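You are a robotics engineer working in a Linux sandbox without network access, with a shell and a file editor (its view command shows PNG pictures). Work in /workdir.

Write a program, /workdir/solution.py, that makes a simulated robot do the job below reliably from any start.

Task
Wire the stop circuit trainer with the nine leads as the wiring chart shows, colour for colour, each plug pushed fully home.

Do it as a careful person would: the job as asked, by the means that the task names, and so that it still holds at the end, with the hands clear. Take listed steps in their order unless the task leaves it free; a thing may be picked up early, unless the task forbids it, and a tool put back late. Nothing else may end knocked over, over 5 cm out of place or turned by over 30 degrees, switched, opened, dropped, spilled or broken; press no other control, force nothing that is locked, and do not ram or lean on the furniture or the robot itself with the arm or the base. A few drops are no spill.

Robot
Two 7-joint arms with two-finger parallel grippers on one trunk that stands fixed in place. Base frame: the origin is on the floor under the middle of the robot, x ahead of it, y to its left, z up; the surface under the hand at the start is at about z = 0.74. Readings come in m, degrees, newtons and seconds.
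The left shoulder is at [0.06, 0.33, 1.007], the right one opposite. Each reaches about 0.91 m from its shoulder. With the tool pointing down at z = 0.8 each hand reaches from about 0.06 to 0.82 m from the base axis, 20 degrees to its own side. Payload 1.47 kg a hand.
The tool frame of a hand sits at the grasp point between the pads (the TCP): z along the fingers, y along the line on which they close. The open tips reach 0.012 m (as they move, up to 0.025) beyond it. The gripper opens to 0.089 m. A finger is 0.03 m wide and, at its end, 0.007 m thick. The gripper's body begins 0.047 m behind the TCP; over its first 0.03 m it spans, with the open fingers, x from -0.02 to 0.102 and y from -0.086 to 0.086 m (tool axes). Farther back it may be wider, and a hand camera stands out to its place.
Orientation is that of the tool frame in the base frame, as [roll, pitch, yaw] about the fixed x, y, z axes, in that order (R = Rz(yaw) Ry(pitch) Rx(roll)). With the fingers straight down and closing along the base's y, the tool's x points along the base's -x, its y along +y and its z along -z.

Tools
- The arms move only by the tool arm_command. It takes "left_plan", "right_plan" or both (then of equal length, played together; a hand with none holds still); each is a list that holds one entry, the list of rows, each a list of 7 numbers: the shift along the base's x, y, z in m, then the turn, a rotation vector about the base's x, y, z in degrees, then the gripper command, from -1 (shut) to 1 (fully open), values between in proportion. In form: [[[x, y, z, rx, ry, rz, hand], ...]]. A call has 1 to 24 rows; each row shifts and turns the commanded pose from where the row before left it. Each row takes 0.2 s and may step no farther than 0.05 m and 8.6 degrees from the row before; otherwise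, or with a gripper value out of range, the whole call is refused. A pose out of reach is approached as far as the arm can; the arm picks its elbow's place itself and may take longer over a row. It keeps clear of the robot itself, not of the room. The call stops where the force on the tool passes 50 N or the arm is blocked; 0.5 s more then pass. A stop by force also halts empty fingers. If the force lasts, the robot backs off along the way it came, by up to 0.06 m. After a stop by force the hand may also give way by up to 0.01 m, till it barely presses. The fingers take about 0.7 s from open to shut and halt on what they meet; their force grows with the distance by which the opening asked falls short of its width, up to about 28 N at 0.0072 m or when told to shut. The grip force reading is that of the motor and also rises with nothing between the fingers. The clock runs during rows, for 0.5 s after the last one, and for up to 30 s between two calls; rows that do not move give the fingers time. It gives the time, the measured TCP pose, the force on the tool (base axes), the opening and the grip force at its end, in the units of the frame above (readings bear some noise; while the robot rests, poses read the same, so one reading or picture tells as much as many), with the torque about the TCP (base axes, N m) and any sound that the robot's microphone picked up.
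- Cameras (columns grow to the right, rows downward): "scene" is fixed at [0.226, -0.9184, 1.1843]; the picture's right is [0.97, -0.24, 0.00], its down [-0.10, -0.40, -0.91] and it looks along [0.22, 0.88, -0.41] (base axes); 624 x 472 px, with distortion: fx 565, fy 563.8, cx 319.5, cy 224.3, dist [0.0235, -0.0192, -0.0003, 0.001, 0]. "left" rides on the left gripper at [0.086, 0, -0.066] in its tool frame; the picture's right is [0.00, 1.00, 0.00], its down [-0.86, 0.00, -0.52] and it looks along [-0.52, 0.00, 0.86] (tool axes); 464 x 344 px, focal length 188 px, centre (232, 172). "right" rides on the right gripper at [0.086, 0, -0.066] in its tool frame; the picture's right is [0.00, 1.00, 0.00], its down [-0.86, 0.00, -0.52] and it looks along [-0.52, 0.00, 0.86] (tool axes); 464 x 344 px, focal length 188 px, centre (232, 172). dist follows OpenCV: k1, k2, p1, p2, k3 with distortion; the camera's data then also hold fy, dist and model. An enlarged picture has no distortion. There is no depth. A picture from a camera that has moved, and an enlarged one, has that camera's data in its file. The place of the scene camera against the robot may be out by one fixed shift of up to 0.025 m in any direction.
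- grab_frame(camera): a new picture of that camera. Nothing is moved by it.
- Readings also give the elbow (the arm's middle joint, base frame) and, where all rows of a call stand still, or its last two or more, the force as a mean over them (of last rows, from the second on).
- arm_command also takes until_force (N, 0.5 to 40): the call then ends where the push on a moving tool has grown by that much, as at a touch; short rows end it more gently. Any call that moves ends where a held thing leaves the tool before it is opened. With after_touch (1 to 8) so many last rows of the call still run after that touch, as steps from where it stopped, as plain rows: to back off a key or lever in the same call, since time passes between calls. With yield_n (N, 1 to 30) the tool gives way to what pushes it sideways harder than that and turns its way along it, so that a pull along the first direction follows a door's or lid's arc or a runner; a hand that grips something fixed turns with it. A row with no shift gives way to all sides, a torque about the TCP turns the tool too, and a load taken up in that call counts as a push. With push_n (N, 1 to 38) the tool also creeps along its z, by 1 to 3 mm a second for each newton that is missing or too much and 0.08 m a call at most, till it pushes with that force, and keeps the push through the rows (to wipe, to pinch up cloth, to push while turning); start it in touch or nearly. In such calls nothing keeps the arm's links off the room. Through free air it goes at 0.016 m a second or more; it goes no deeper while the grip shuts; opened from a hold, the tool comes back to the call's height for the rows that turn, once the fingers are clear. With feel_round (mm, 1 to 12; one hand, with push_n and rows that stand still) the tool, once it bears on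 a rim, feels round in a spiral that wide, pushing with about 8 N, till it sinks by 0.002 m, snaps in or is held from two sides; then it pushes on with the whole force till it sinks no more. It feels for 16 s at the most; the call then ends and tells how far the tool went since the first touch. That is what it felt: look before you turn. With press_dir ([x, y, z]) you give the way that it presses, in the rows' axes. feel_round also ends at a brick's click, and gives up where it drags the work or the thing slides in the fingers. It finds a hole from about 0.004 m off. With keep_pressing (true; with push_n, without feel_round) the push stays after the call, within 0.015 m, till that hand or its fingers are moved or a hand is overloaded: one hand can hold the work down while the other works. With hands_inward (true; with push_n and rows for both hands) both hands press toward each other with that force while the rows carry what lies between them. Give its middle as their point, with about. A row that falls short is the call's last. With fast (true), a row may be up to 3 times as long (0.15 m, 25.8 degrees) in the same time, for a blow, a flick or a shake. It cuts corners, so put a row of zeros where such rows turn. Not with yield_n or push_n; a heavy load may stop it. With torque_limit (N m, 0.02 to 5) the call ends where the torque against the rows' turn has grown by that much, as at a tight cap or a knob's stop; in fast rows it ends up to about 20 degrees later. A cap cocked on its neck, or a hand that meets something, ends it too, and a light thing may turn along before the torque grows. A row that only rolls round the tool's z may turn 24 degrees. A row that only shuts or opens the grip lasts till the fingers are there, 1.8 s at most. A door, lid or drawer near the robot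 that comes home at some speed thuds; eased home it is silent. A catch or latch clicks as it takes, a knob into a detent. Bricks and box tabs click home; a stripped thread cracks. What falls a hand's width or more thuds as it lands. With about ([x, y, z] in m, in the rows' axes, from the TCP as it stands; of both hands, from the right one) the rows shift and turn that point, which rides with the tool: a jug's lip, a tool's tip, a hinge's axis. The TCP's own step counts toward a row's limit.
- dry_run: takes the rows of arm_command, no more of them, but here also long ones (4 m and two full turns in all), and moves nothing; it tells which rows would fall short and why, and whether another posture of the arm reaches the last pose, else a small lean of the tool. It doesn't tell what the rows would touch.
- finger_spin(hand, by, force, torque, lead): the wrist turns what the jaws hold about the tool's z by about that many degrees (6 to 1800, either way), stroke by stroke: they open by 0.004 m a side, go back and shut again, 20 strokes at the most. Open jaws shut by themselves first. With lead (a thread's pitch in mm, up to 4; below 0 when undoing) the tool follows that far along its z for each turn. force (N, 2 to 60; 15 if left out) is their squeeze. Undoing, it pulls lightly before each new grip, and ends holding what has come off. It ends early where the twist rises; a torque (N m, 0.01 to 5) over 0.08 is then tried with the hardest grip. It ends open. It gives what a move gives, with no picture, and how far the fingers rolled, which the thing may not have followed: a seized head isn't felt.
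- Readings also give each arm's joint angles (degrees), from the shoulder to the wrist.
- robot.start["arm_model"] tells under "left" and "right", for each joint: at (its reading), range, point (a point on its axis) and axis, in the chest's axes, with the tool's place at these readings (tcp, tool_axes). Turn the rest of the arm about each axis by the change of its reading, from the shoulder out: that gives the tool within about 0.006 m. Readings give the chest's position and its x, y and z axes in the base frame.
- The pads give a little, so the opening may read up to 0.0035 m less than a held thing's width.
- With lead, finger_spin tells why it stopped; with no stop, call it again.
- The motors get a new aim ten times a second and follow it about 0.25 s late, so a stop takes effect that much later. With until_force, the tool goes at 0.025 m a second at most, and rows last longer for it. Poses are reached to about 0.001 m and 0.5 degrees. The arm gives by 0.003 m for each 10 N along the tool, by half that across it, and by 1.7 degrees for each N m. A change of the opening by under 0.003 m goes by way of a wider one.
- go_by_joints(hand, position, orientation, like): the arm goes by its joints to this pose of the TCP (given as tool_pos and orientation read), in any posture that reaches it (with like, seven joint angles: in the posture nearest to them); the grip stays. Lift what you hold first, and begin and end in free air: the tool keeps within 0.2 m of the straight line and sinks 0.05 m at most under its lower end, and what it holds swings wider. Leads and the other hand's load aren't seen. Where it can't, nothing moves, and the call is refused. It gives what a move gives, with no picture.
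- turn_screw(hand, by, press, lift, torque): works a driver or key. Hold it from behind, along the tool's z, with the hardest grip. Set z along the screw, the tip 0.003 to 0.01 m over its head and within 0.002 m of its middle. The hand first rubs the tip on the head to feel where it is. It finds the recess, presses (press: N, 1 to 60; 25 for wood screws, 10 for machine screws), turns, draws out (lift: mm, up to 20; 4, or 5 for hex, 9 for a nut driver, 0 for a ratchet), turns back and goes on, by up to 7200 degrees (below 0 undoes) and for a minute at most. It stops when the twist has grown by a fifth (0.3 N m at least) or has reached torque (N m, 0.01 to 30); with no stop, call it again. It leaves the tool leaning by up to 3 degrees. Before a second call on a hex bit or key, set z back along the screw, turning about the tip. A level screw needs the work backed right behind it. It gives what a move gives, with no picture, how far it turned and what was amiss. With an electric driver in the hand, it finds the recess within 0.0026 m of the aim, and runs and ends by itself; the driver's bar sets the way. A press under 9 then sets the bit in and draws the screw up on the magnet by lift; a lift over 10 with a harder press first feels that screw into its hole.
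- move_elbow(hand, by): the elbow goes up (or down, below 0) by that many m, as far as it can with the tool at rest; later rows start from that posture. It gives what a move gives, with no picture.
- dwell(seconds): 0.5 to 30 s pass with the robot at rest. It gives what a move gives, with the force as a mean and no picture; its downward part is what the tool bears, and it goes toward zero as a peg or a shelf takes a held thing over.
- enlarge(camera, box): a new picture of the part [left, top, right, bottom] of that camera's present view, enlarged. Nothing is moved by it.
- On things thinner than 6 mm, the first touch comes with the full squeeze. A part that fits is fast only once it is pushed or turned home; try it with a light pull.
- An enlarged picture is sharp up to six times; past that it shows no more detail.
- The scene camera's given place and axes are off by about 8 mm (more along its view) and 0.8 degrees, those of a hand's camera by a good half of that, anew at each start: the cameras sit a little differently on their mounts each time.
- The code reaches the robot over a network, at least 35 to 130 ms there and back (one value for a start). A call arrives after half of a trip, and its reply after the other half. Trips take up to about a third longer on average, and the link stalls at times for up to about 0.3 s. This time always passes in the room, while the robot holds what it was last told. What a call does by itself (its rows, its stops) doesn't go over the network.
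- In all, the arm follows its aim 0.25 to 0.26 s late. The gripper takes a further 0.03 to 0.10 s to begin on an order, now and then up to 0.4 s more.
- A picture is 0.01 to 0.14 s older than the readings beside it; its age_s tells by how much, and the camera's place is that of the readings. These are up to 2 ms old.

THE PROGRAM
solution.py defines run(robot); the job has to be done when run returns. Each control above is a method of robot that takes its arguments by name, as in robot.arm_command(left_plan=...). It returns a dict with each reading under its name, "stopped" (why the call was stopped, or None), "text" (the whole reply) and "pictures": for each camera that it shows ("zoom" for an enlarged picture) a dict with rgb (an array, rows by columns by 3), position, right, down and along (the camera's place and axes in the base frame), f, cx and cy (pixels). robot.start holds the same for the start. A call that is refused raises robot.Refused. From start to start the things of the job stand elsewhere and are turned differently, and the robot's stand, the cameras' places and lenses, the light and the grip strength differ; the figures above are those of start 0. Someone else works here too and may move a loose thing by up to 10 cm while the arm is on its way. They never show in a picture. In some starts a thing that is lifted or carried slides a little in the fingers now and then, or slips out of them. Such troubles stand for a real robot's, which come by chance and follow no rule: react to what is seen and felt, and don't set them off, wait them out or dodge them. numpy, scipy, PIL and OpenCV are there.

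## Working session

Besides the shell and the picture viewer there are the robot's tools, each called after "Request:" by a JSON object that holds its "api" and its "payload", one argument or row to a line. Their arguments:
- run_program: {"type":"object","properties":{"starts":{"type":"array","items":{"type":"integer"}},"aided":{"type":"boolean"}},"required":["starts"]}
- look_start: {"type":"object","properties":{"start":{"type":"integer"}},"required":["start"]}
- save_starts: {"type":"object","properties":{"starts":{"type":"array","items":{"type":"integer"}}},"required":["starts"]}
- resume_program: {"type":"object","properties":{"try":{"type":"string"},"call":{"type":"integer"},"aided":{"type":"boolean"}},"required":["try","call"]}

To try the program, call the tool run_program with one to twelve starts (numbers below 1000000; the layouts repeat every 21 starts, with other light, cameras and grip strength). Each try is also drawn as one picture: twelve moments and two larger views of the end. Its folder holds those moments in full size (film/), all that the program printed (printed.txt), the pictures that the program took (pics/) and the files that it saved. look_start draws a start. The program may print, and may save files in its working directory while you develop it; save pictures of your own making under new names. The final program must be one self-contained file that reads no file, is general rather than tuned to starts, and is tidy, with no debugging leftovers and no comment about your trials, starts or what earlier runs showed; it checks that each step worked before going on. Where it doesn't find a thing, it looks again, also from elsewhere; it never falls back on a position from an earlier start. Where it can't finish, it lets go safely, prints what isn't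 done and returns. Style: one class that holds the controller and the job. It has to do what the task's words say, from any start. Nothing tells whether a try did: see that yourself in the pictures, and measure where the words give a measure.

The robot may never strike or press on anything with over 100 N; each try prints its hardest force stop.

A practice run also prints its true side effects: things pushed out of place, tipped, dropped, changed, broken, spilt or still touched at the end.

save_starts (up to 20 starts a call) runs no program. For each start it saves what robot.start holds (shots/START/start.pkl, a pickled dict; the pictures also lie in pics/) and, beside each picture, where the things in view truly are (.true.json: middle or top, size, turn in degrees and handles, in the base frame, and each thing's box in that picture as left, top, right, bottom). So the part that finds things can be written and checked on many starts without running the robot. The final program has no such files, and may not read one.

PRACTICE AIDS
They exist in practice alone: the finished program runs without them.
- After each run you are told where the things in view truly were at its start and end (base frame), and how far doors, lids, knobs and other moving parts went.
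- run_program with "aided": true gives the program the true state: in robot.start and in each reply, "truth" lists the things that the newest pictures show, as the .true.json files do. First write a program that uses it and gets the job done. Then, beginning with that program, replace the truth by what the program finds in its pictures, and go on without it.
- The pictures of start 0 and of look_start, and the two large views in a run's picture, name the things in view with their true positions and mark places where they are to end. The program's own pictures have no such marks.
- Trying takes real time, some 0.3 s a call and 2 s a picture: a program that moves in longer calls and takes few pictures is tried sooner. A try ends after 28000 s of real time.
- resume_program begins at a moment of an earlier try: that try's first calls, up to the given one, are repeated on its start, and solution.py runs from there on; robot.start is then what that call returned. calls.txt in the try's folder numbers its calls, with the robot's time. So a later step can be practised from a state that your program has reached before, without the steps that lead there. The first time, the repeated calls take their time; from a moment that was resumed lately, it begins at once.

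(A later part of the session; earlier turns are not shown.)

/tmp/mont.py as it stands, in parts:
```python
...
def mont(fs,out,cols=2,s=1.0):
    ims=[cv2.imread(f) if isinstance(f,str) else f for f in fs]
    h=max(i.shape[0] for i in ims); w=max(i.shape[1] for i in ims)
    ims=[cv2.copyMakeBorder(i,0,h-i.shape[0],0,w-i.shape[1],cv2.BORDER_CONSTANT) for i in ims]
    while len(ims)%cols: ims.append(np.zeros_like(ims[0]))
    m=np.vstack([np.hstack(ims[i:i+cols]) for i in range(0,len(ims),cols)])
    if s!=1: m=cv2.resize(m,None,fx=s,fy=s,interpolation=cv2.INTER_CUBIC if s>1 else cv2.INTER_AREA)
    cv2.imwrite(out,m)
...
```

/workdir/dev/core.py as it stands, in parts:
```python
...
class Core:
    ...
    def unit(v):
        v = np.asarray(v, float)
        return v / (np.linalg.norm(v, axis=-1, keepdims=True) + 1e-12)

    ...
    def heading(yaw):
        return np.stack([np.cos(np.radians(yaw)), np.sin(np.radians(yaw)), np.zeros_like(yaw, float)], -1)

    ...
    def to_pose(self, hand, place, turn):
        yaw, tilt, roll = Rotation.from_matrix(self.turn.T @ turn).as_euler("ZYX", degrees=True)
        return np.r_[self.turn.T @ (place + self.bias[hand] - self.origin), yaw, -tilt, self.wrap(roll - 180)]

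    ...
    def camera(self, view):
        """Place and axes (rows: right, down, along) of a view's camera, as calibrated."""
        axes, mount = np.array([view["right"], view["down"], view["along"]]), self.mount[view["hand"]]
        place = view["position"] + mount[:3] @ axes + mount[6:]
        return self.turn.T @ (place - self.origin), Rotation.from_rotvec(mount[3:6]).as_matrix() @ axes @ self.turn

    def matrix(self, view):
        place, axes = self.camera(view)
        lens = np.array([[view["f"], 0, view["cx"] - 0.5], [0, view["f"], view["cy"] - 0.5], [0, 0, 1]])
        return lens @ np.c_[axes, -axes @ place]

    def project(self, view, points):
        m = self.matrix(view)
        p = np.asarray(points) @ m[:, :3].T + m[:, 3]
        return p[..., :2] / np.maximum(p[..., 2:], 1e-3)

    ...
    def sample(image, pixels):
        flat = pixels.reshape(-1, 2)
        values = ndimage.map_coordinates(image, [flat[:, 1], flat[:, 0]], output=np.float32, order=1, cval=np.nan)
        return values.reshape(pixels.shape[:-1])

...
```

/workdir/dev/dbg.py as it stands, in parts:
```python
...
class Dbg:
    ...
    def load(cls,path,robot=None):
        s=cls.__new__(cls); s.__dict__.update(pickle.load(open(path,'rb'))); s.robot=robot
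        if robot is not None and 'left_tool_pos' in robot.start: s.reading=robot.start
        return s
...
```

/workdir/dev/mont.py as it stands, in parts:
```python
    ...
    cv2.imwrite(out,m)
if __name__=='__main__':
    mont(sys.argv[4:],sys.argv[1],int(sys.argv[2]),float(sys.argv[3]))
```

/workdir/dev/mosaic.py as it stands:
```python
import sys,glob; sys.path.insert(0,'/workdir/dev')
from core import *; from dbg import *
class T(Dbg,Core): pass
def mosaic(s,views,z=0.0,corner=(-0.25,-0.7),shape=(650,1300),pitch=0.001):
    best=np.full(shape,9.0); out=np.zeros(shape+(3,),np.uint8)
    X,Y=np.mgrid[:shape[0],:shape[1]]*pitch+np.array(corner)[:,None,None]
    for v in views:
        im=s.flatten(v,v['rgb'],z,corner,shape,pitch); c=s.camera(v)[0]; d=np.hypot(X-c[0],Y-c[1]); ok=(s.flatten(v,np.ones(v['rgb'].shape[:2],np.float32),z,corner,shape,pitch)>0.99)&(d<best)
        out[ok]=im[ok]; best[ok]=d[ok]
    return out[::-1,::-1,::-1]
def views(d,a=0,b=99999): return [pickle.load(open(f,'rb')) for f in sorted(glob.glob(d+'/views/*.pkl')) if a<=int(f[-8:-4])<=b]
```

View /workdir/pics/a.png

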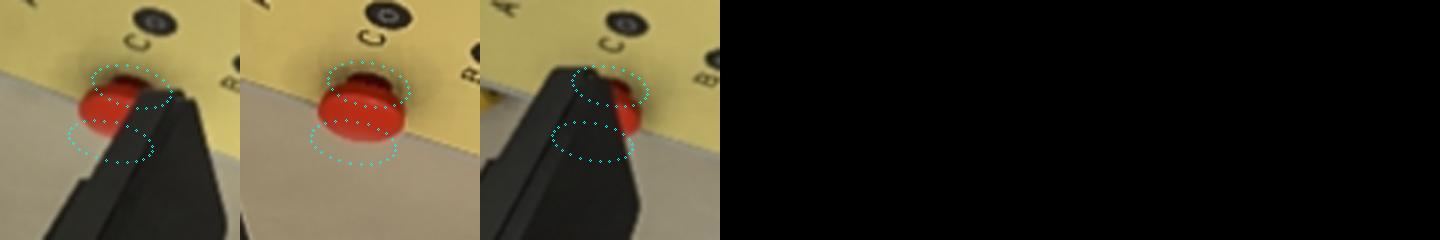

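```bash
cd /workdir
cat > /tmp/f.py <<'E'
import sys; sys.path.insert(0,'/workdir/dev')
from mosaic import *; from mont import mont
ims=[]
for k in (1,2,3,4,5,6,7,8,9,11,14,15):
    d='/workdir/runs/008_start%d'%k; s=T.load(d+'/end.pkl'); V=views(d,T.load(d+'/setup.pkl').ncalls+1)
    out=[]
    for hand in s.HANDS:
        meds=[]
        for v in V:
            if v['hand']!=hand: continue
            g=np.mgrid[0.14:0.28:15j,-0.6:0.45:100j,0:0:1j].reshape(3,-1).T; u=s.project(v,g)
            c=np.stack([s.sample(v['rgb'][...,i],u) for i in range(3)],1); c=c[np.isfinite(c[:,0])]
            if len(c)>20: meds.append(np.median(c,0))
        m=np.array(meds); out.append((np.median(m[:,0]/m[:,1]).round(2),np.median(m[:,2]/m[:,1]).round(2),np.ptp(m[:,2]/m[:,1]).round(2),m[:,1].min().round(),m[:,1].max().round()))
    print(k,[[float(x) for x in o] for o in out])
    px=np.concatenate([v['rgb'].reshape(-1,3) for v in V]).astype(np.float32)+4
    a=np.log(px[:,0]/px[:,1]); b=np.log(px[:,2]/px[:,1])
    H=np.histogram2d(-b,a,bins=250,range=[[-1.2,2.3],[-1.5,2.0]])[0]
    im=cv2.applyColorMap((np.log1p(H)*28).clip(0,255).astype(np.uint8),cv2.COLORMAP_INFERNO)
    for t in np.arange(-1,2.1,0.5):
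        im[int((t+1.2)/3.5*250),::5]=200; im[::5,min(249,int((t+1.5)/3.5*250))]=200
    ims.append(im)
mont(ims,'/workdir/pics/a.png',6,1.1)
E
python /tmp/f.py
```

```text
1 [[1.1299999952316284, 0.8799999952316284, 0.029999999329447746, 98.0, 128.0], [1.1699999570846558, 0.8399999737739563, 0.019999999552965164, 109.0, 145.0]]
2 [[1.0700000524520874, 0.8399999737739563, 0.019999999552965164, 98.0, 113.0], [1.0700000524520874, 0.8700000047683716, 0.019999999552965164, 81.0, 100.0]]
3 [[1.1100000143051147, 0.8500000238418579, 0.07999999821186066, 107.0, 128.0], [1.149999976158142, 0.8600000143051147, 0.019999999552965164, 117.0, 156.0]]
4 [[1.059999942779541, 0.8199999928474426, 0.07000000029802322, 102.0, 146.0], [1.100000023841858, 0.8199999928474426, 0.019999999552965164, 148.0, 173.0]]
5 [[1.0700000524520874, 0.8399999737739563, 0.019999999552965164, 121.0, 143.0], [1.0700000524520874, 0.8399999737739563, 0.009999999776482582, 136.0, 167.0]]
6 [[1.1100000143051147, 0.8600000143051147, 0.019999999552965164, 130.0, 154.0], [1.090000033378601, 0.8799999952316284, 0.019999999552965164, 136.0, 161.0]]
7 [[1.0399999618530273, 0.8600000143051147, 0.05000000074505806, 122.0, 161.0], [1.100000023841858, 0.8600000143051147, 0.019999999552965164, 138.0, 171.0]]
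8 [[1.059999942779541, 0.8600000143051147, 0.05000000074505806, 105.0, 163.0], [1.100000023841858, 0.8700000047683716, 0.019999999552965164, 142.0, 173.0]]
9 [[1.0499999523162842, 0.9200000166893005, 0.009999999776482582, 142.0, 163.0], [1.090000033378601, 0.8999999761581421, 0.009999999776482582, 141.0, 182.0]]
11 [[1.0700000524520874, 0.8500000238418579, 0.019999999552965164, 95.0, 117.0], [1.0499999523162842, 0.8999999761581421, 0.029999999329447746, 125.0, 146.0]]
14 [[1.0700000524520874, 0.8899999856948853, 0.009999999776482582, 127.0, 144.0], [1.059999942779541, 0.8999999761581421, 0.019999999552965164, 124.0, 152.0]]
15 [[1.0399999618530273, 0.8700000047683716, 0.05000000074505806, 108.0, 147.0], [1.0299999713897705, 0.8899999856948853, 0.03999999910593033, 89.0, 132.0]]
```

View /workdir/pics/a.png

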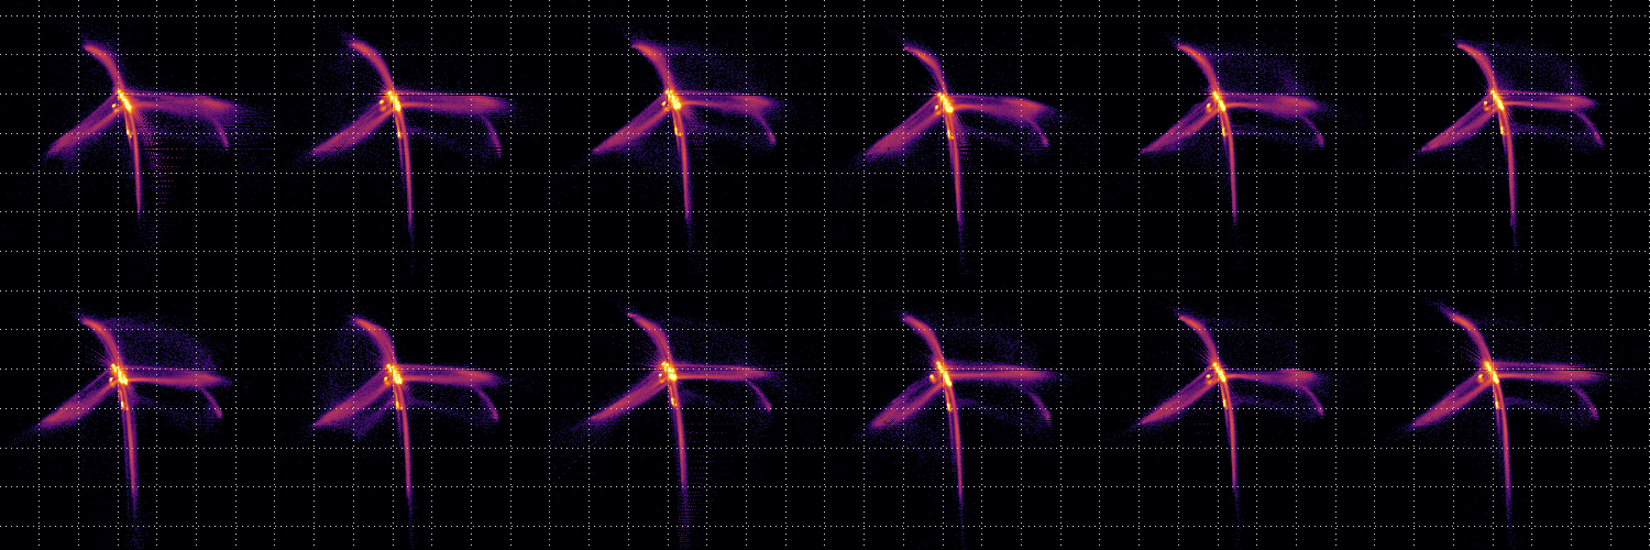

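```bash
cd /workdir; cat > dev/see.py <<'E'
from core import *
from scipy.spatial import cKDTree
from types import SimpleNamespace as Record


class See(Core):
    COLOURS = ("yellow", "green", "blue", "red", "black")
    CHROMA = ((0.17, -1.3, 0.42), (-0.75, -0.6, 0.33), (-0.35, 0.62, 0.3), (1.15, -0.12, 0.33))
    PANEL = (-0.150, 0.050, -0.255, 0.165, 0.0347)
    RAIL = (0.099, 0.121, -0.365, 0.275, 0.022)
    TABS = (-0.080, -0.020, -0.276, 0.186, 0.005)
    STOP = (-0.067, -0.033, 0.118, 0.152, 0.052)
    LAMP = (-0.099, -0.073, -0.227, -0.201, 0.042)
    TABLE = (-0.185, 0.33, -0.64, 0.55)
    PROFILE = np.array([(0, 5.3), (0.7, 6), (28, 6), (30, 4.6)]) / 1000
    BARREL, LENGTH, OUTLET, LEAD = 0.030, 0.048, 0.021, 0.30
    TIPS = 0.0255
    CELL = 0.002

    # ------------------------------------------------------------ what a picture shows

    def floor(self, points, margin=0.0):
        """Height of the fixed surface under points."""
        height = np.zeros(np.shape(points)[:-1])
        for x0, x1, y0, y1, top in (self.TABS, self.RAIL, self.PANEL, self.LAMP, self.STOP):
            x, y = points[..., 0], points[..., 1]
            height = np.where((x > x0 - margin) & (x < x1 + margin) & (y > y0 - margin) & (y < y1 + margin), top, height)
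        return height

    @staticmethod
    def corners(x, y, z):
        return np.array(np.meshgrid(x, y, z)).reshape(3, -1).T

    def outline(self, view, points, grow=0):
        """The mask of the points' convex hull in the view."""
        mask = np.zeros(view["rgb"].shape[:2], np.uint8)
        hull = cv2.convexHull((self.project(view, points).clip(-2e4, 2e4) * 16).astype(np.int32))
        cv2.fillConvexPoly(mask, hull, 1, shift=4)
        return (cv2.dilate(mask, np.ones((2 * grow + 1,) * 2, np.uint8)) if grow else mask) > 0

    def backdrop(self, view):
        """For each pixel the point of the fixed scene that it looks at, and whether that is an upright side."""
        eye, axes = self.camera(view)
        rows, columns = view["rgb"].shape[:2]
        u, v = (np.arange(columns) + 0.5 - view["cx"]) / view["f"], (np.arange(rows) + 0.5 - view["cy"]) / view["f"]
        ray = (axes[0, :, None, None] * u + axes[1, :, None, None] * v[:, None] + axes[2, :, None, None]).astype(np.float32)
        inverse = 1 / np.where(np.abs(ray) < 1e-6, 1e-6, ray)
        x, y, z = eye.tolist()
        far, side = np.where(ray[2] < -0.05, -z * inverse[2], 9), np.zeros((rows, columns), bool)
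        for x0, x1, y0, y1, top in (self.RAIL, self.PANEL):
            a, b, c, d = (x0 - x) * inverse[0], (x1 - x) * inverse[0], (y0 - y) * inverse[1], (y1 - y) * inverse[1]
            wall, lid = np.maximum(np.minimum(a, b), np.minimum(c, d)), (top - z) * inverse[2]
            enter = np.maximum(wall, lid)
            hit = (enter < np.minimum(np.maximum(a, b), np.maximum(c, d))) & (enter < far) & (lid > 0)
            far, side = np.where(hit, enter, far), np.where(hit, wall > lid, side)
        return eye.astype(np.float32)[:, None, None] + far * ray, side

    def study(self, view):
        """Add to a view how like each lead colour its pixels are, and what hides them."""
        if "like" in view:
            return view
        rgb = cv2.GaussianBlur(view["rgb"].astype(np.float32), (0, 0), 0.5) + 4
        (x, y, z), side = self.backdrop(view)
        scale = view["f"] / self.camera(view)[0][2]
        spread = lambda mask, m: cv2.dilate(mask.astype(np.uint8), np.ones((2 * int(m * scale + 1) + 1,) * 2, np.uint8)) > 0
        face, rail = ~side & (z > 0.03), ~side & (z > 0.01) & (z < 0.03)
        hand, pose = np.zeros_like(side), self.to_pose(view["hand"], *view["tool"])
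        gap, tips = view["width"] / 2 - 0.0005, self.tips(view["width"])
        for sign in (1, -1):
            for thick, low, high in ((0.008, -0.016, tips + 0.0005), (0.015, -0.03, tips - 0.009), (0.045, -0.045, tips - 0.036)):
                box = self.corners((-0.0155, 0.0155), (sign * gap, sign * (gap + thick)), (low, high))
                hand |= self.outline(view, pose[:3] + box @ self.axes(pose).T, 2)
        hand |= self.outline(view, pose[:3] + self.corners((-0.02, 0.03), (-0.05, 0.05), (-0.047,)) @ self.axes(pose).T, 2)
        a, b = np.log(rgb[..., 0] / rgb[..., 1]), np.log(rgb[..., 2] / rgb[..., 1])
        along = np.array([(a * p + b * q) / (p * p + q * q) for p, q, _ in self.CHROMA])
        nearest = np.argmax(along * np.hypot(*np.array(self.CHROMA, np.float32).T[:2])[:, None, None], 0)
        along[0] -= 0.13 * spread(face & (y > 0.052), 0.001)
        like = [np.clip(0.5 + (along[k] - least) / 0.2, 0, 1) * (nearest == k) for k, (*_, least) in enumerate(self.CHROMA)]
        grey, tinted = rgb.max(2), np.max(like, 0)
        table = (z < 0.001) & (x > self.TABLE[0]) & (x < 0.29) & (y > self.TABLE[2]) & (y < self.TABLE[3])
        plain = ~hand & (tinted < 0.1)
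        levels = [(m.sum(), np.percentile(grey[m], 75) / k) for m, k in ((table & plain, 1), (face & plain, 1.35)) if m.any()]
        level = max(levels)[1] if levels else 150
        limit = level * np.where(spread(rail, 0.001), 0.43, np.where(face, 0.6, 0.52 - 1.0 * (a - b - 0.12).clip(0, 0.25)))
        like.append(np.clip(0.5 + (limit - grey) / (0.12 * level), 0, 1) * (1 - tinted))
        murky = spread(side, 0.0012) | spread(~(table | face | rail), 0.001)
        hidden = np.where(hand, 9, np.where((x > 0.3) & (y < 0.25) & (y > -0.35), 0.0, z))
        for k, (x0, x1, y0, y1, top) in ((3, self.STOP), (1, self.LAMP)):
            rim = self.heading(np.arange(0, 360, 30)) * (x1 - x0) / 2 + [(x0 + x1) / 2, (y0 + y1) / 2, 0]
            mask = self.outline(view, np.vstack([rim + [0, 0, top], rim + [0, 0, self.FACE]]))
            hidden = np.where(mask & ((like[k] > 0.1) | (like[4] > 0.1)), np.maximum(hidden, top + 0.003), hidden)
        view.update(like=np.array(like, np.float32), hidden=hidden.astype(np.float32), murky=murky, face=face,
                    grey=grey / level, scale=scale, eye=self.camera(view)[0], lens=self.matrix(view))
        return view

    def tips(self, width):
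        """How far the finger tips reach beyond the TCP."""
        return float(np.interp(width, (0.025, 0.04, 0.06, 0.089), (self.TIPS, 0.0245, 0.0215, 0.0128)))

    def read(self, view, image, points, outside=0.0):
        """Values of an image of the view at points of the room."""
        p = points.reshape(-1, 3) @ view["lens"][:, :3].T + view["lens"][:, 3]
        u = np.pad((p[:, :2] / np.maximum(p[:, 2:], 1e-3)).astype(np.float32), ((0, -len(p) % 64), (0, 0)))
        values = cv2.remap(image, u.reshape(-1, 64, 2), None, cv2.INTER_LINEAR, borderValue=outside)
        return values.ravel()[:len(p)].reshape(points.shape[:-1])

    def evidence(self, view, colour, points):
        """How like the colour the view is at points, and whether it can tell."""
        key = "blind", colour
        if key not in view:
            blind = np.delete(view["like"][:4], [colour] * (colour < 4), 0).max(0)
            view[key] = np.maximum(blind, view["murky"] if colour == 4 else view["like"][4] * ~view["murky"] * ~view["face"])
        sure = (self.read(view, view["hidden"], points, 9.0) < points[..., 2] + 0.002) & (self.read(view, view[key], points) < 0.5)
        return self.read(view, view["like"][colour], points), sure

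    # ------------------------------------------------------------ the leads in space

    def carve(self, views, low, high, top=0.11):
        """Count for each cell of a box the views that show each colour there, and those that show none."""
        low = np.r_[np.maximum(low[:2], (-0.22, -0.65)), 0.0015]
        shape = (np.r_[np.minimum(high[:2], (0.37, 0.55)), top] - low) / self.CELL
        votes = np.zeros(np.ceil(shape[[2, 0, 1]]).astype(int), np.int32)
        for view in map(self.study, views):
            grow = np.ones((2 * int(0.0006 * view["scale"] + 0.6) + 1,) * 2, np.uint8)
            hits = np.array([cv2.dilate((like > 0.5).astype(np.uint8), grow) for like in view["like"]], np.int32)
            hits[4] &= ~view["murky"]
            coloured = hits[:4].any(0)
            code = (hits << 4 * np.arange(5, dtype=np.int32)[:, None, None]).sum(0, np.int32)
            code += (~coloured & ((hits[4] == 0) | view["face"])) * np.int32(1 << 20)
            code += (~coloured & (hits[4] == 0) & ~view["murky"]) * np.int32(1 << 24)
            code += (~coloured & view["face"] & (hits[4] == 1)) * np.int32(1 << 28) * 0
            rays = np.linalg.solve(view["lens"][:, :3], self.corners((0, 464), (0, 344), (1,)).T).T
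            for k, plane in enumerate(votes):
                z = low[2] + k * self.CELL
                seen = (view["eye"] + rays * ((z - view["eye"][2]) / np.minimum(rays[:, 2:], -0.1)) - low)[:, :2] / self.CELL
                (i0, j0), (i1, j1) = seen.min(0).clip(0, plane.shape).astype(int), seen.max(0).clip(0, plane.shape).astype(int)
                if i1 > i0 and j1 > j0:
                    if z < 0.06:
                        shown = code * (view["hidden"] < z + 0.0005)
                    level = [[0, self.CELL, low[0] + i0 * self.CELL], [self.CELL, 0, low[1] + j0 * self.CELL], [0, 0, z], [0, 0, 1]]
                    plane[i0:i1, j0:j1] += cv2.warpPerspective(shown, view["lens"] @ level, (j1 - j0, i1 - i0),
                                                               flags=cv2.INTER_NEAREST | cv2.WARP_INVERSE_MAP)
        scene = Record(views=views, low=low, votes=votes, points=[], plugs=[])
        cells = np.argwhere((votes & 0xEEEEE) > 0)
        points = low + cells[:, [1, 2, 0]] * self.CELL
        for colour in range(5):
            hits, misses = self.tally(votes[tuple(cells.T)], colour)
            there = (hits >= 2 + 4 * misses) & (points[:, 2] > self.floor(points, -0.001))
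            if colour == 4:
                there &= (hits >= 3) & ((self.floor(points, 0.002) < 0.03) | (points[:, 2] > self.FACE + 0.013))
            scene.points.append(points[there])
        return scene

    @staticmethod
    def tally(votes, colour):
        return (votes >> 4 * colour) & 15, (votes >> (24 if colour == 4 else 20)) & 15

    def poll(self, scene, colour, points):
        """The views for and against the colour at points."""
        cells = np.round((points - scene.low) / self.CELL).astype(int)[..., [2, 0, 1]]
        inside = ((cells >= 0) & (cells < scene.votes.shape)).all(-1)
        votes = scene.votes[tuple(np.moveaxis(cells * inside[..., None], -1, 0))]
        return self.tally(votes * inside, colour)

    def across(self, axis):
        """Two directions square to the axis and to each other, the first one level."""
        first = self.unit(np.cross(axis + [1e-6, 0, 0], [0, 0, 1]))
        return first, np.cross(first, axis)

    def contour(self, eye, rear, axis):
        """Points and normals of a barrel's outline as seen from eye."""
        side = self.unit(np.cross(axis, rear - eye))
        sides = np.repeat([side, -side], 8, 0)
        points = [rear + np.tile(np.linspace(0.002, 0.027, 8), 2)[:, None] * axis + 0.006 * sides]
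        normals = [sides]
        for end, angles in ((0, -np.radians([25, 50, 70, 90, 110, 130, 155])), (self.BARREL, np.radians([20, 40, 60, 120, 140, 160]))):
            normal = np.outer(np.cos(angles), side) + np.outer(np.sin(angles), np.cross(self.unit(rear + end * axis - eye), side))
            radial = normal - np.outer(normal @ axis, axis)
            s, r = self.PROFILE[np.argmax(np.c_[normal @ axis, np.linalg.norm(radial, axis=1)] @ self.PROFILE.T, 1)].T
            points.append(rear + s[:, None] * axis + r[:, None] * self.unit(radial))
            normals.append(normal)
        return np.vstack(points), np.vstack(normals)

    def fit_barrel(self, views, colour, rear, axis, bands=(0.004, 0.003, 0.002, 0.002), prior=None):
        """Fit a barrel's outline to the edges in the views; gives its pose and how well it is borne out."""
        first, prior = np.r_[rear + 0.015 * axis, axis], np.diag([0.05] * 3 + [0.001] * 3) if prior is None else prior
        for band in bands:
            rows, offsets, tested, centre = [np.zeros((0, 6))], [[]], 0, rear + 0.015 * axis
            for view in views:
                points, normals = self.contour(view["eye"], rear, axis)
                like, sure = self.evidence(view, colour, points[:, None] + normals[:, None] * np.linspace(-band, band, 13)[:, None])
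                sure = sure[:, 3:].all(1)
                like = np.maximum.accumulate(like[:, ::-1], 1)[:, ::-1]
                good = sure & (like[:, 0] > 0.7) & (like[:, -1] < 0.35)
                tested += sure.sum()
                offsets.append((np.trapezoid(like, dx=band / 6) - band)[good])
                rows.append(np.c_[normals, normals * ((points - centre) @ axis)[:, None]][good])
            rows, offsets, step = np.vstack(rows), np.concatenate(offsets), np.zeros(6)
            if len(offsets) < 6:
                return rear, axis, 0.0, 0
            hold = np.vstack([prior, np.r_[0, 0, 0, axis]])
            pull = np.r_[prior @ (first - np.r_[centre, axis]), 0]
            for _ in range(3):
                weight = 1 / np.sqrt(1 + ((offsets - rows @ step) / (0.2 * band)) ** 2)
                step = np.linalg.lstsq(np.vstack([rows * weight[:, None], hold]), np.r_[offsets * weight, pull], rcond=None)[0]
            axis = self.unit(axis + step[3:])
            rear = centre + step[:3] - 0.015 * axis
        borne = (np.abs(offsets - rows @ step) < 0.0009).sum()
        return rear, axis, borne / max(tested, 1), borne

    def support(self, views, colour, points):
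        """Mean likeness to the colour at points, over the views that can tell."""
        like, sure = np.moveaxis(np.array([self.evidence(v, colour, points) for v in views]), 1, 0)
        return ((like * sure).sum(0) + 0.1) / (sure.sum(0) + 0.3)

    def complete_plug(self, views, colour, rear, axis):
        """Tell a barrel's pin end by its outlet and its pin."""
        options = []
        for rear, axis in ((rear, axis), (rear + self.BARREL * axis, -axis)):
            first, second = self.across(axis)
            angles = np.radians(np.arange(0, 360, 10))[:, None]
            ways = np.cos(angles) * first + np.sin(angles) * second
            r, s = np.mgrid[0.008:0.0141:0.002, -0.0018:0.002:0.0018].reshape(2, -1)[..., None]
            points = rear + (self.OUTLET + s) * axis + r * ways[:, None]
            outlet = (self.support(views, colour, points) * (points[..., 2] > self.floor(points) - 0.001)).mean(1)
            beside = self.support(views, colour, rear + (self.OUTLET + 3 * s[::3]) * axis + r[::3] * ways[:, None])
            beside += self.support(views, colour, rear + (self.OUTLET - 3 * s[::3]) * axis + r[::3] * ways[:, None])
            outlet -= 0.2 * beside.mean(1)
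            marks = []
            for view in views:
                side = self.unit(np.cross(axis, rear - view["eye"]))
                points = rear + np.linspace(0.035, 0.045, 6)[:, None, None] * axis + np.linspace(-0.0035, 0.0035, 11)[:, None] * side
                like, sure = self.evidence(view, colour, points)
                grey = np.log(self.read(view, view["grey"], points, 1.0))
                ridge = grey[:, 2:-2] - np.linspace(grey[:, 0], grey[:, -1], 11).T[:, 2:-2]
                marks += list(np.abs(ridge).mean(1)[(sure & (like < 0.5)).all(1)].clip(0, 0.25))
            pin = (sum(marks) + 0.2) / (len(marks) + 2)
            tip = rear + self.LENGTH * axis
            score = outlet.max() + 2.5 * pin - (tip[2] < self.floor(tip, -0.002) - 0.002 and axis[2] > -0.93)
            near = np.exp((outlet - outlet.max()) / 0.04) * (ways @ ways[outlet.argmax()] > 0.7)
            options.append(Record(colour=colour, rear=rear, axis=axis, outlet=self.unit(near @ ways), score=score, stub=outlet.max(), pin=pin))
        worse, plug = sorted(options, key=lambda p: p.score)
        plug.margin, plug.centre = plug.score - worse.score, plug.rear + 0.015 * plug.axis
        return plug

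    def showing(self, views, point):
        return [v for v in views if self.read(v, v["hidden"], point[None], 9.0)[0] < point[2] + 0.008]

    def find_plugs(self, scene, colours=range(5)):
        """Find the barrels among the carved cells and fit a plug to each."""
        k = np.arange(90) + 0.5
        axes = self.heading(k * 137.508) * np.sqrt(1 - (k / 90) ** 2)[:, None] + np.outer(k / 90, [0, 0, 1])
        axes = np.vstack([self.heading(np.arange(0, 180, 12.0)), axes[10:], [0, 0, 1]])
        first, second = self.across(axes)
        s, a, b = np.array([(s, a, b) for s in (-0.012, -0.006, 0, 0.006, 0.012)
                            for a, b in ((0.004, 0), (-0.004, 0), (0, 0.004), (0, -0.004))]).T[..., None]
        body = s * axes[:, None] + a * first[:, None] + b * second[:, None]
        for colour in colours:
            points = scene.points[colour]
            points = points[points[:, 2] > self.floor(points) + 0.003]
            points = points[np.round((points - scene.low) / self.CELL).sum(1) % 2 == 0]

            def filled(p):
                hits, misses = self.poll(scene, colour, p)
                return np.where(hits >= 1 + 4 * misses, np.minimum(0.5 + 0.25 * hits, 1), 0.4 * (misses == 0))

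            points = points[filled(points[:, None] + 0.0037 * np.vstack([np.eye(3), -np.eye(3)])).mean(1) > 0.8][:3000]
            if not len(points):
                continue
            fill = np.concatenate([filled(points[i:i + 200, None, None] + body).mean(2) for i in range(0, len(points), 200)])
            score, best = fill.max(1), fill.argmax(1)
            score = score + 0.02 * (np.abs(points[:, 2] - self.floor(points) - 0.006) < 0.002) * (best < 15)
            for _ in range(30):
                k = score.argmax()
                if score[k] < 0.78:
                    break
                views, axis = self.showing(scene.views, points[k]), axes[best[k]]
                rear, axis, quality, borne = self.fit_barrel(views, colour, points[k] - 0.015 * axis, axis)
                score[np.linalg.norm(points - points[k], axis=1) < 0.0055] = 0
                centre = rear + 0.015 * axis
                rivals = [p for p in scene.plugs if p.colour == colour and self.apart(centre, p.rear, p.axis, self.BARREL) < 0.009]
                if quality < 0.42 or borne < 18 or centre[2] < self.floor(centre, -0.003) + 0.002 or any(p.quality > quality for p in rivals):
                    continue
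                plug = self.complete_plug(views, colour, rear, axis)
                plug.quality, plug.borne = quality, borne
                scene.plugs = [p for p in scene.plugs if not any(p is r for r in rivals)] + [plug]
                if quality > 0.6:
                    score[self.apart(points, plug.rear, plug.axis, self.BARREL) < 0.009] = 0
        return scene.plugs

    @staticmethod
    def apart(points, start, axis, length):
        """Distance of points from a straight piece."""
        offset = points - start
        return np.linalg.norm(offset - np.clip(offset @ axis, 0, length)[..., None] * axis, axis=-1)
E
cat > dev/vis.py <<'E'
import sys,glob,json,time; sys.path.insert(0,'/workdir/dev')
from see import *; from dbg import *; from mont import mont
from mosaic import mosaic, views
BGR=[(0,220,255),(0,200,0),(255,80,0),(0,0,255),(255,0,255)]
def likeim(v):
    im=np.einsum('khw,kc->hwc',v['like'],np.array(BGR,float)); im[v['hidden']>1]=60; im[v['murky']]=im[v['murky']]*0.3+40
    return im.clip(0,255).astype(np.uint8)
def draw(s,v,plugs=(),lines=()):
    im=v['rgb'][...,::-1].copy(); P=lambda p:(s.project(v,p).clip(-9999,9999)*16).astype(np.int32)
    for p in plugs:
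        for q in P(s.contour(s.camera(v)[0],p.rear,p.axis)[0]): cv2.circle(im,tuple(q),16,(255,255,255),-1,shift=4)
        cv2.polylines(im,[P(np.array([p.rear+.048*p.axis,p.rear+.021*p.axis,p.rear+.021*p.axis+.015*p.outlet]))],False,(255,255,0),1,shift=4)
    for l in lines: cv2.polylines(im,[P(l)],False,(255,255,255),1,shift=4)
    return im
def top(s,scene,lines=(),px=0.001,lo=(-0.2,-0.62),hi=(0.36,0.52)):
    sh=np.ceil((np.array(hi)-lo)/px).astype(int); im=np.full((*sh,3),40,np.uint8)
    P=lambda p:np.round((np.array(hi)-np.asarray(p)[...,:2])/px).astype(np.int32)[...,::-1]
    for b in (s.PANEL,s.RAIL): cv2.rectangle(im,tuple(P([b[0],b[2]])),tuple(P([b[1],b[3]])),(80,80,80),-1)
    for q in s.sockets.values(): cv2.circle(im,tuple(P(q)),int(0.008/px),(20,20,20),-1)
    pts=np.vstack([np.c_[p,np.full(len(p),k)] for k,p in enumerate(scene.points)]); pts=pts[np.argsort(pts[:,2])]
    u=P(pts); ok=(u>=0).all(1)&(u[:,0]<sh[1]-4)&(u[:,1]<sh[0]-4); col=np.array(BGR)[pts[:,3].astype(int)]*np.clip(0.45+pts[:,2:3]*9,0,1)
    n=int(round(s.CELL/px))
    for i in range(n):
        for j in range(n): im[u[ok,1]+i,u[ok,0]+j]=col[ok]
    for p in scene.plugs:
        cv2.polylines(im,[P([p.rear+.048*p.axis,p.rear,p.rear+.021*p.axis,p.rear+.021*p.axis+.015*p.outlet])],False,(255,255,255),1); cv2.circle(im,tuple(P(p.rear)),3,(255,255,255))
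        cv2.putText(im,'%d'%(p.quality*100),tuple(P(p.centre)+[8,-8]),0,0.35,(255,255,255))
    for l in lines: cv2.polylines(im,[np.ascontiguousarray(P(l))],False,(255,255,255),1)
    return im
E
cat > /tmp/f.py <<'E'
from vis import *
class T(Dbg,See): pass
d='/workdir/runs/012_start1'; s=T.load(d+'/end.pkl'); V=views(d,39,45)
d='/workdir/runs/008_start4'; s2=T.load(d+'/end.pkl'); V2=views(d,T.load(d+'/setup.pkl').ncalls+1)
t=time.time(); [s.study(v) for v in V]; print(time.time()-t)
ims=[]
for s_,v in [(s,V[0]),(s,V[1]),(s,V[3]),(s2,V2[10]),(s2,V2[11]),(s2,V2[12])]: s_.study(v); ims+=[v['rgb'][...,::-1].copy(),likeim(v)]
mont(ims,'/workdir/pics/a.png',4,0.9)
E
PYTHONPATH=dev python /tmp/f.py
```

```text
Traceback (most recent call last):
  File "/tmp/f.py", line 1, in <module>
    from vis import *
  File "/workdir/dev/vis.py", line 2, in <module>
    from see import *; from dbg import *; from mont import mont
    ^^^^^^^^^^^^^^^^^
  File "/workdir/dev/see.py", line 1, in <module>
    from core import *
  File "/workdir/dev/core.py", line 1, in <module>
    import cv2
ModuleNotFoundError: No module named 'cv2'
```

View /workdir/pics/a.png

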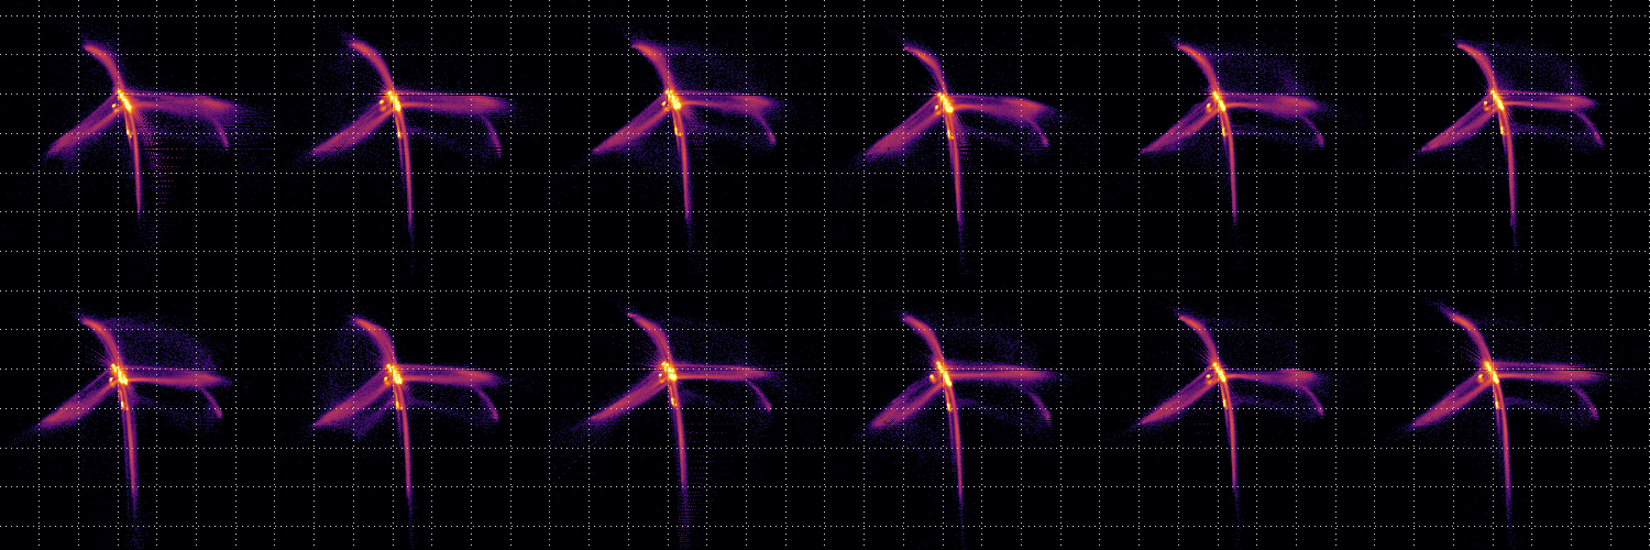

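```bash
cd /workdir/dev; cp /tmp/f.py t_a.py; python t_a.py
```

```text
0.296032190322876
```

View /workdir/pics/a.png

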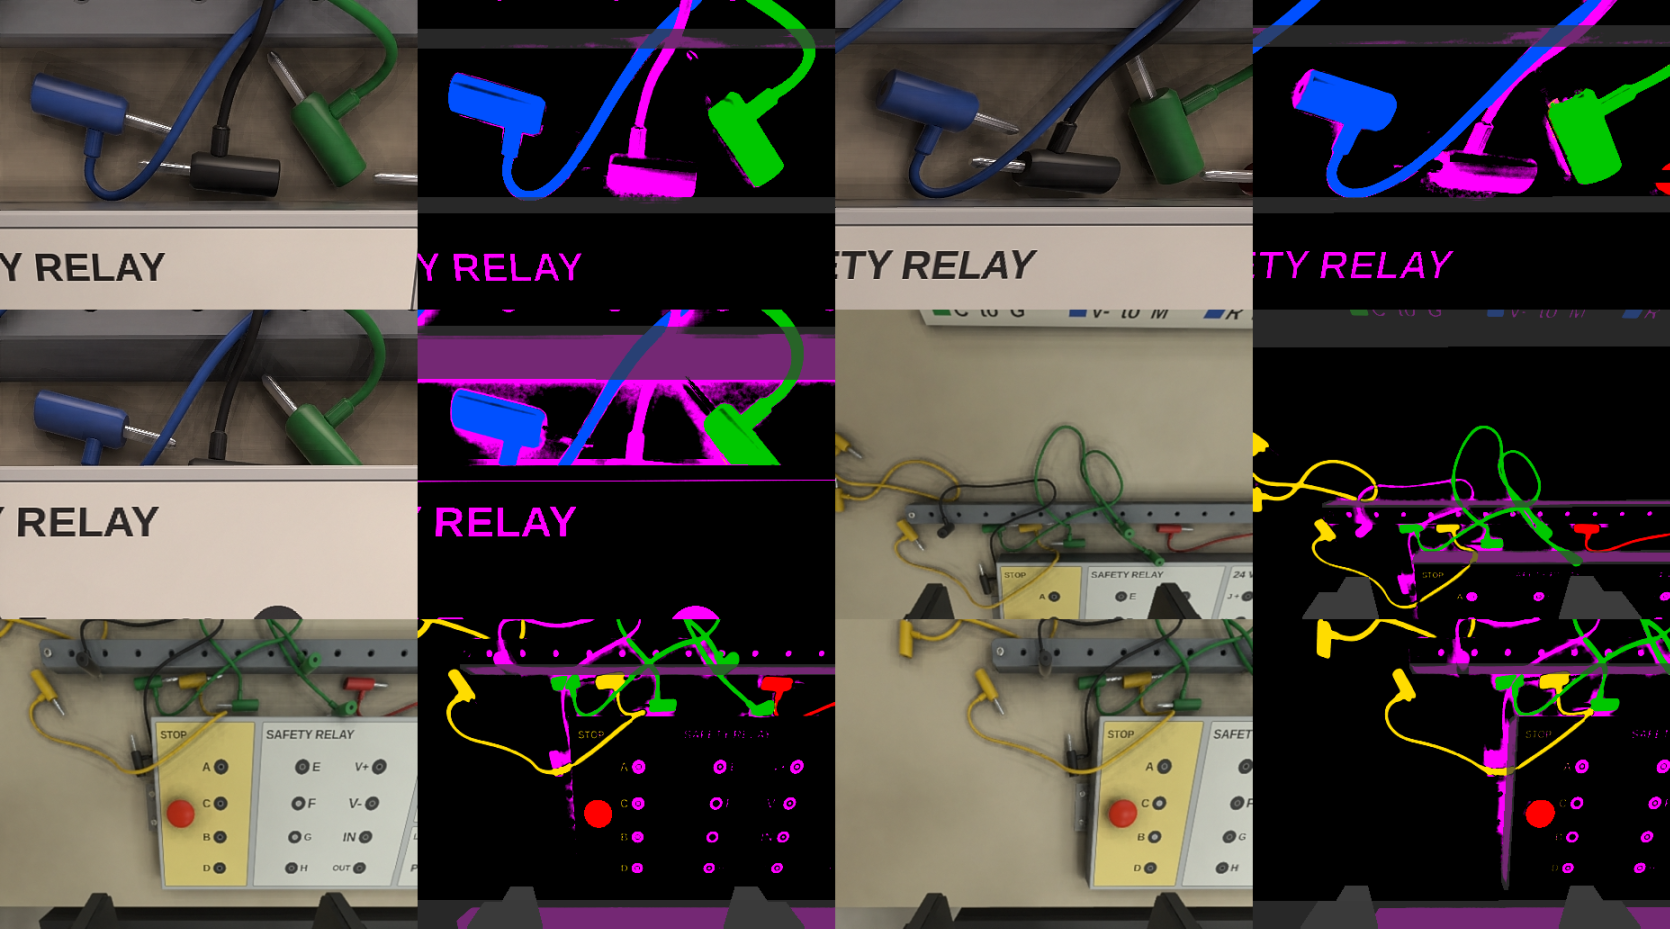

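```bash
cd /workdir/dev; cat > t_a.py <<'E'
from vis import *
class T(Dbg,See): pass
d='/workdir/runs/012_start1'; s=T.load(d+'/end.pkl'); V=views(d,39,45)
d='/workdir/runs/008_start4'; s2=T.load(d+'/end.pkl'); V2=views(d,T.load(d+'/setup.pkl').ncalls+1)
ims=[]
for s_,v,box in [(s,V[0],(100,60,330,232)),(s,V[1],(100,60,330,232)),(s2,V2[11],(100,20,253,135)),(s2,V2[12],(130,20,283,135))]:
    s_.study(v); f=cv2.GaussianBlur(v['rgb'].astype(np.float32),(0,0),0.8)+1
    w=np.log(f[...,0]/f[...,2]); crop=lambda im:cv2.resize(im[box[1]:box[3],box[0]:box[2]],(464,344))
    cm=lambda x:cv2.applyColorMap((x*255).clip(0,255).astype(np.uint8),cv2.COLORMAP_TURBO)
    ims+=[crop((255*(v['rgb'][...,::-1]/255)**0.6).astype(np.uint8)),crop(cm(v['grey'])),crop(cm((w+0.2)/0.8))]
mont(ims,'/workdir/pics/a.png',6,0.62)
E
python t_a.py
```

```text
(no output)
```

View /workdir/pics/a.png

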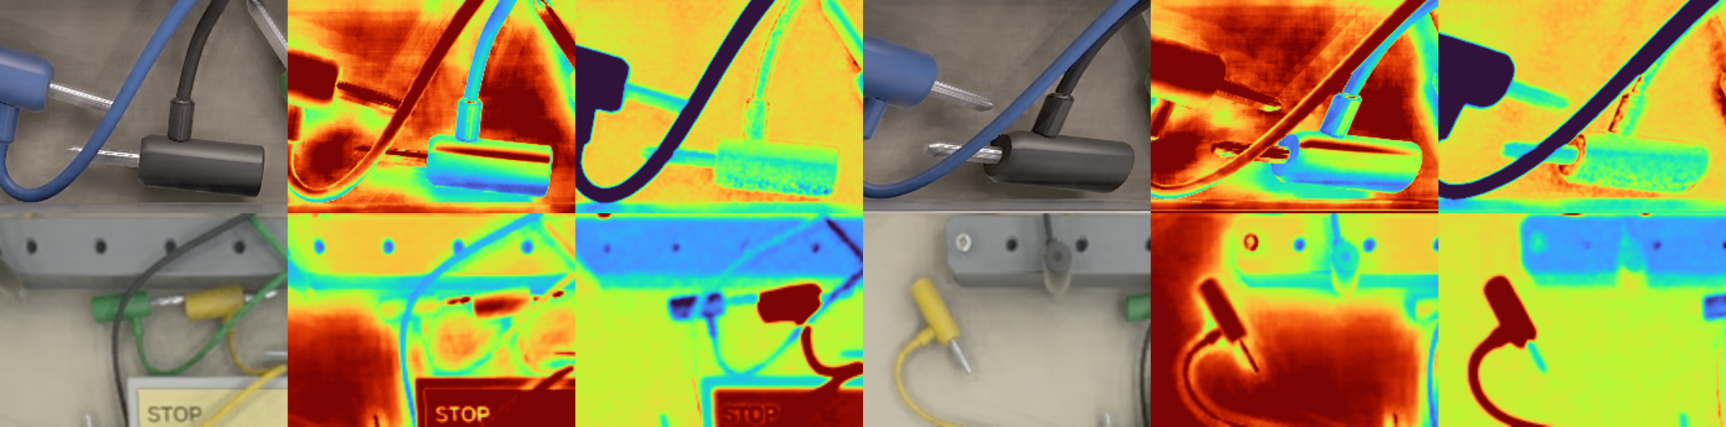

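```bash
cd /workdir/dev; python - <<'E'
import re
t=open('see.py').read()
a=t.index("        levels = [(m.sum()"); b=t.index("        hidden = np.where(hand")
t=t[:a]+'''        murky = spread(side | ((x > self.TABS[0]) & (x < self.TABS[1]) & (y > self.TABS[2] - 0.002) & (y < self.TABS[3] + 0.002) & table), 0.0012)
        murky |= spread(~(table | face | rail), 0.001)
        floors = [m & plain & ~murky for m in (table, rail, face)]
        levels = [(m.sum() * weight, np.percentile(grey[m], 80) / k) for m, k, weight in zip(floors, (1, 0.7, 1.35), (1, 0.1, 3)) if m.any()]
        grey = grey / (max(levels)[1] if levels else 150)
        warmth = cv2.GaussianBlur(a - b, (0, 0), 0.8)
        cold, warm = ((np.median(warmth[m]) - warmth) / 0.16 * k if m.any() else 0 * warmth for m, k in zip(floors, (1, -1)))
        groove = 1 - grey / cv2.morphologyEx(grey, cv2.MORPH_CLOSE, np.ones((2 * int(0.003 * scale + 1) + 1,) * 2, np.uint8))
        dark = np.select([face, rail], [0.5 + (0.75 - grey) * 2, 0.5 * warm.clip(0, 1) + 2 * (0.55 - grey) + 0.5 * groove],
                         0.8 * cold.clip(-0.3, 1.2) + 1.2 * (0.45 - grey) + 0.8 * groove)
        like.append(np.clip(2 * dark - 0.5, 0, 1) * (1 - cv2.dilate(tinted, np.ones((3, 3), np.uint8))))
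        metal = np.where(table & ~murky, cold.clip(0, 1), np.nan)
'''+t[b:]
t=t.replace("grey=grey / level, scale","grey=grey, metal=metal.astype(np.float32), scale")
t=t.replace("""            code += (~coloured & view["face"] & (hits[4] == 1)) * np.int32(1 << 28) * 0\n""","")
t=t.replace("""                ridge = grey[:, 2:-2] - np.linspace(grey[:, 0], grey[:, -1], 11).T[:, 2:-2]
                marks += list(np.abs(ridge).mean(1)[(sure & (like < 0.5)).all(1)].clip(0, 0.25))
""","""                ridge = np.abs(grey - np.linspace(grey[:, 0], grey[:, -1], 11).T)[:, 2:-2].mean(1).clip(0, 0.25)
                metal = self.read(view, view["metal"], points)
                metal = 0.25 * (metal[:, 4:7].mean(1) - metal[:, [0, -1]].min(1)).clip(0, 1)
                marks += list(np.where(np.isnan(metal), ridge, (ridge + 2 * metal) / 3)[(sure & (like < 0.5) | (colour == 4) & sure).all(1)])
""")
t=t.replace("(hits >= 3) & ((self","(hits >= 3) & (points[:, 2] > self.floor(points) + 0.0012) & ((self")
open('see.py','w').write(t)
E
cat > t_b.py <<'E'
from vis import *
class T(Dbg,See): pass
def truth(s,k):
    T_={}
    for f in glob.glob('/workdir/shots/%d/pics/*.true.json'%k):
        j=json.load(open(f)); j=j if isinstance(j,list) else j.get('things',j)
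        for t in j:
            if 'plug' in t['name']: T_[(t['name'],tuple(t['middle']))]=t
    return [(s.COLOURS.index(n.split()[0]),s.turn.T@(np.array(m)-s.origin),t) for (n,m),t in T_.items()]
if __name__=='__main__':
  ims=[]
  for k in map(int,sys.argv[1:]):
    d='/workdir/runs/008_start%d'%k; s=T.load(d+'/end.pkl'); V=views(d,T.load(d+'/setup.pkl').ncalls+1)
    t=time.time(); [s.study(v) for v in V]; t1=time.time(); sc=s.carve(V,np.array([-1,-1]),np.array([1,1])); t2=time.time(); s.find_plugs(sc); t3=time.time()
    out=[]
    for c,m,tt in truth(s,k):
        e=[(np.linalg.norm(p.rear+0.024*p.axis+0.0045*p.outlet-m),i) for i,p in enumerate(sc.plugs) if p.colour==c]
        out.append('%s%.0f'%('ygbrk'[c],min(e)[0]*1000 if e else 999))
    print(k,'t %.1f %.1f %.1f'%(t1-t,t2-t1,t3-t2),[sum(p.colour==c for p in sc.plugs) for c in range(5)],' '.join(out),'| q',' '.join('%s%.0f/%.0f'%('ygbrk'[p.colour],p.quality*100,p.margin*100) for p in sc.plugs if p.quality<0.75 or p.margin<0.25))
    ims.append(top(s,sc,lo=(-0.2,-0.58),hi=(0.33,0.48)))
  mont(ims[:2],'/workdir/pics/a.png',1)
E
head -c 500 ../shots/1/pics/000_scene.true.json; echo; python t_b.py 1 4
```

```text
{"time_s": 0.0, "things": [{"name": "yellow lead", "centre": [0.659, 0.391, 0.746], "corners": [[0.616, 0.44, 0.748], [0.579, 0.296, 0.746], [0.779, 0.377, 0.746], [0.642, 0.45, 0.742]], "top_z": 0.752, "box": [279, 171, 358, 193]}, {"name": "yellow plug", "centre": [0.785, 0.367, 0.746], "size": [0.012, 0.021, 0.048], "yaw": -55.0, "tilt": 90, "foot_top_z": [0.74, 0.752], "box": [358, 172, 371, 182]}, {"name": "yellow plug", "centre": [0.577, 0.285, 0.746], "size": [0.012, 0.021, 0.048], "yaw":Traceback (most recent call last):
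  File "/workdir/dev/t_b.py", line 16, in <module>
    for c,m,tt in truth(s,k):
                  ~~~~~^^^^^
  File "/workdir/dev/t_b.py", line 8, in truth
    if 'plug' in t['name']: T_[(t['name'],tuple(t['middle']))]=t
                                                ~^^^^^^^^^^
KeyError: 'middle'
```

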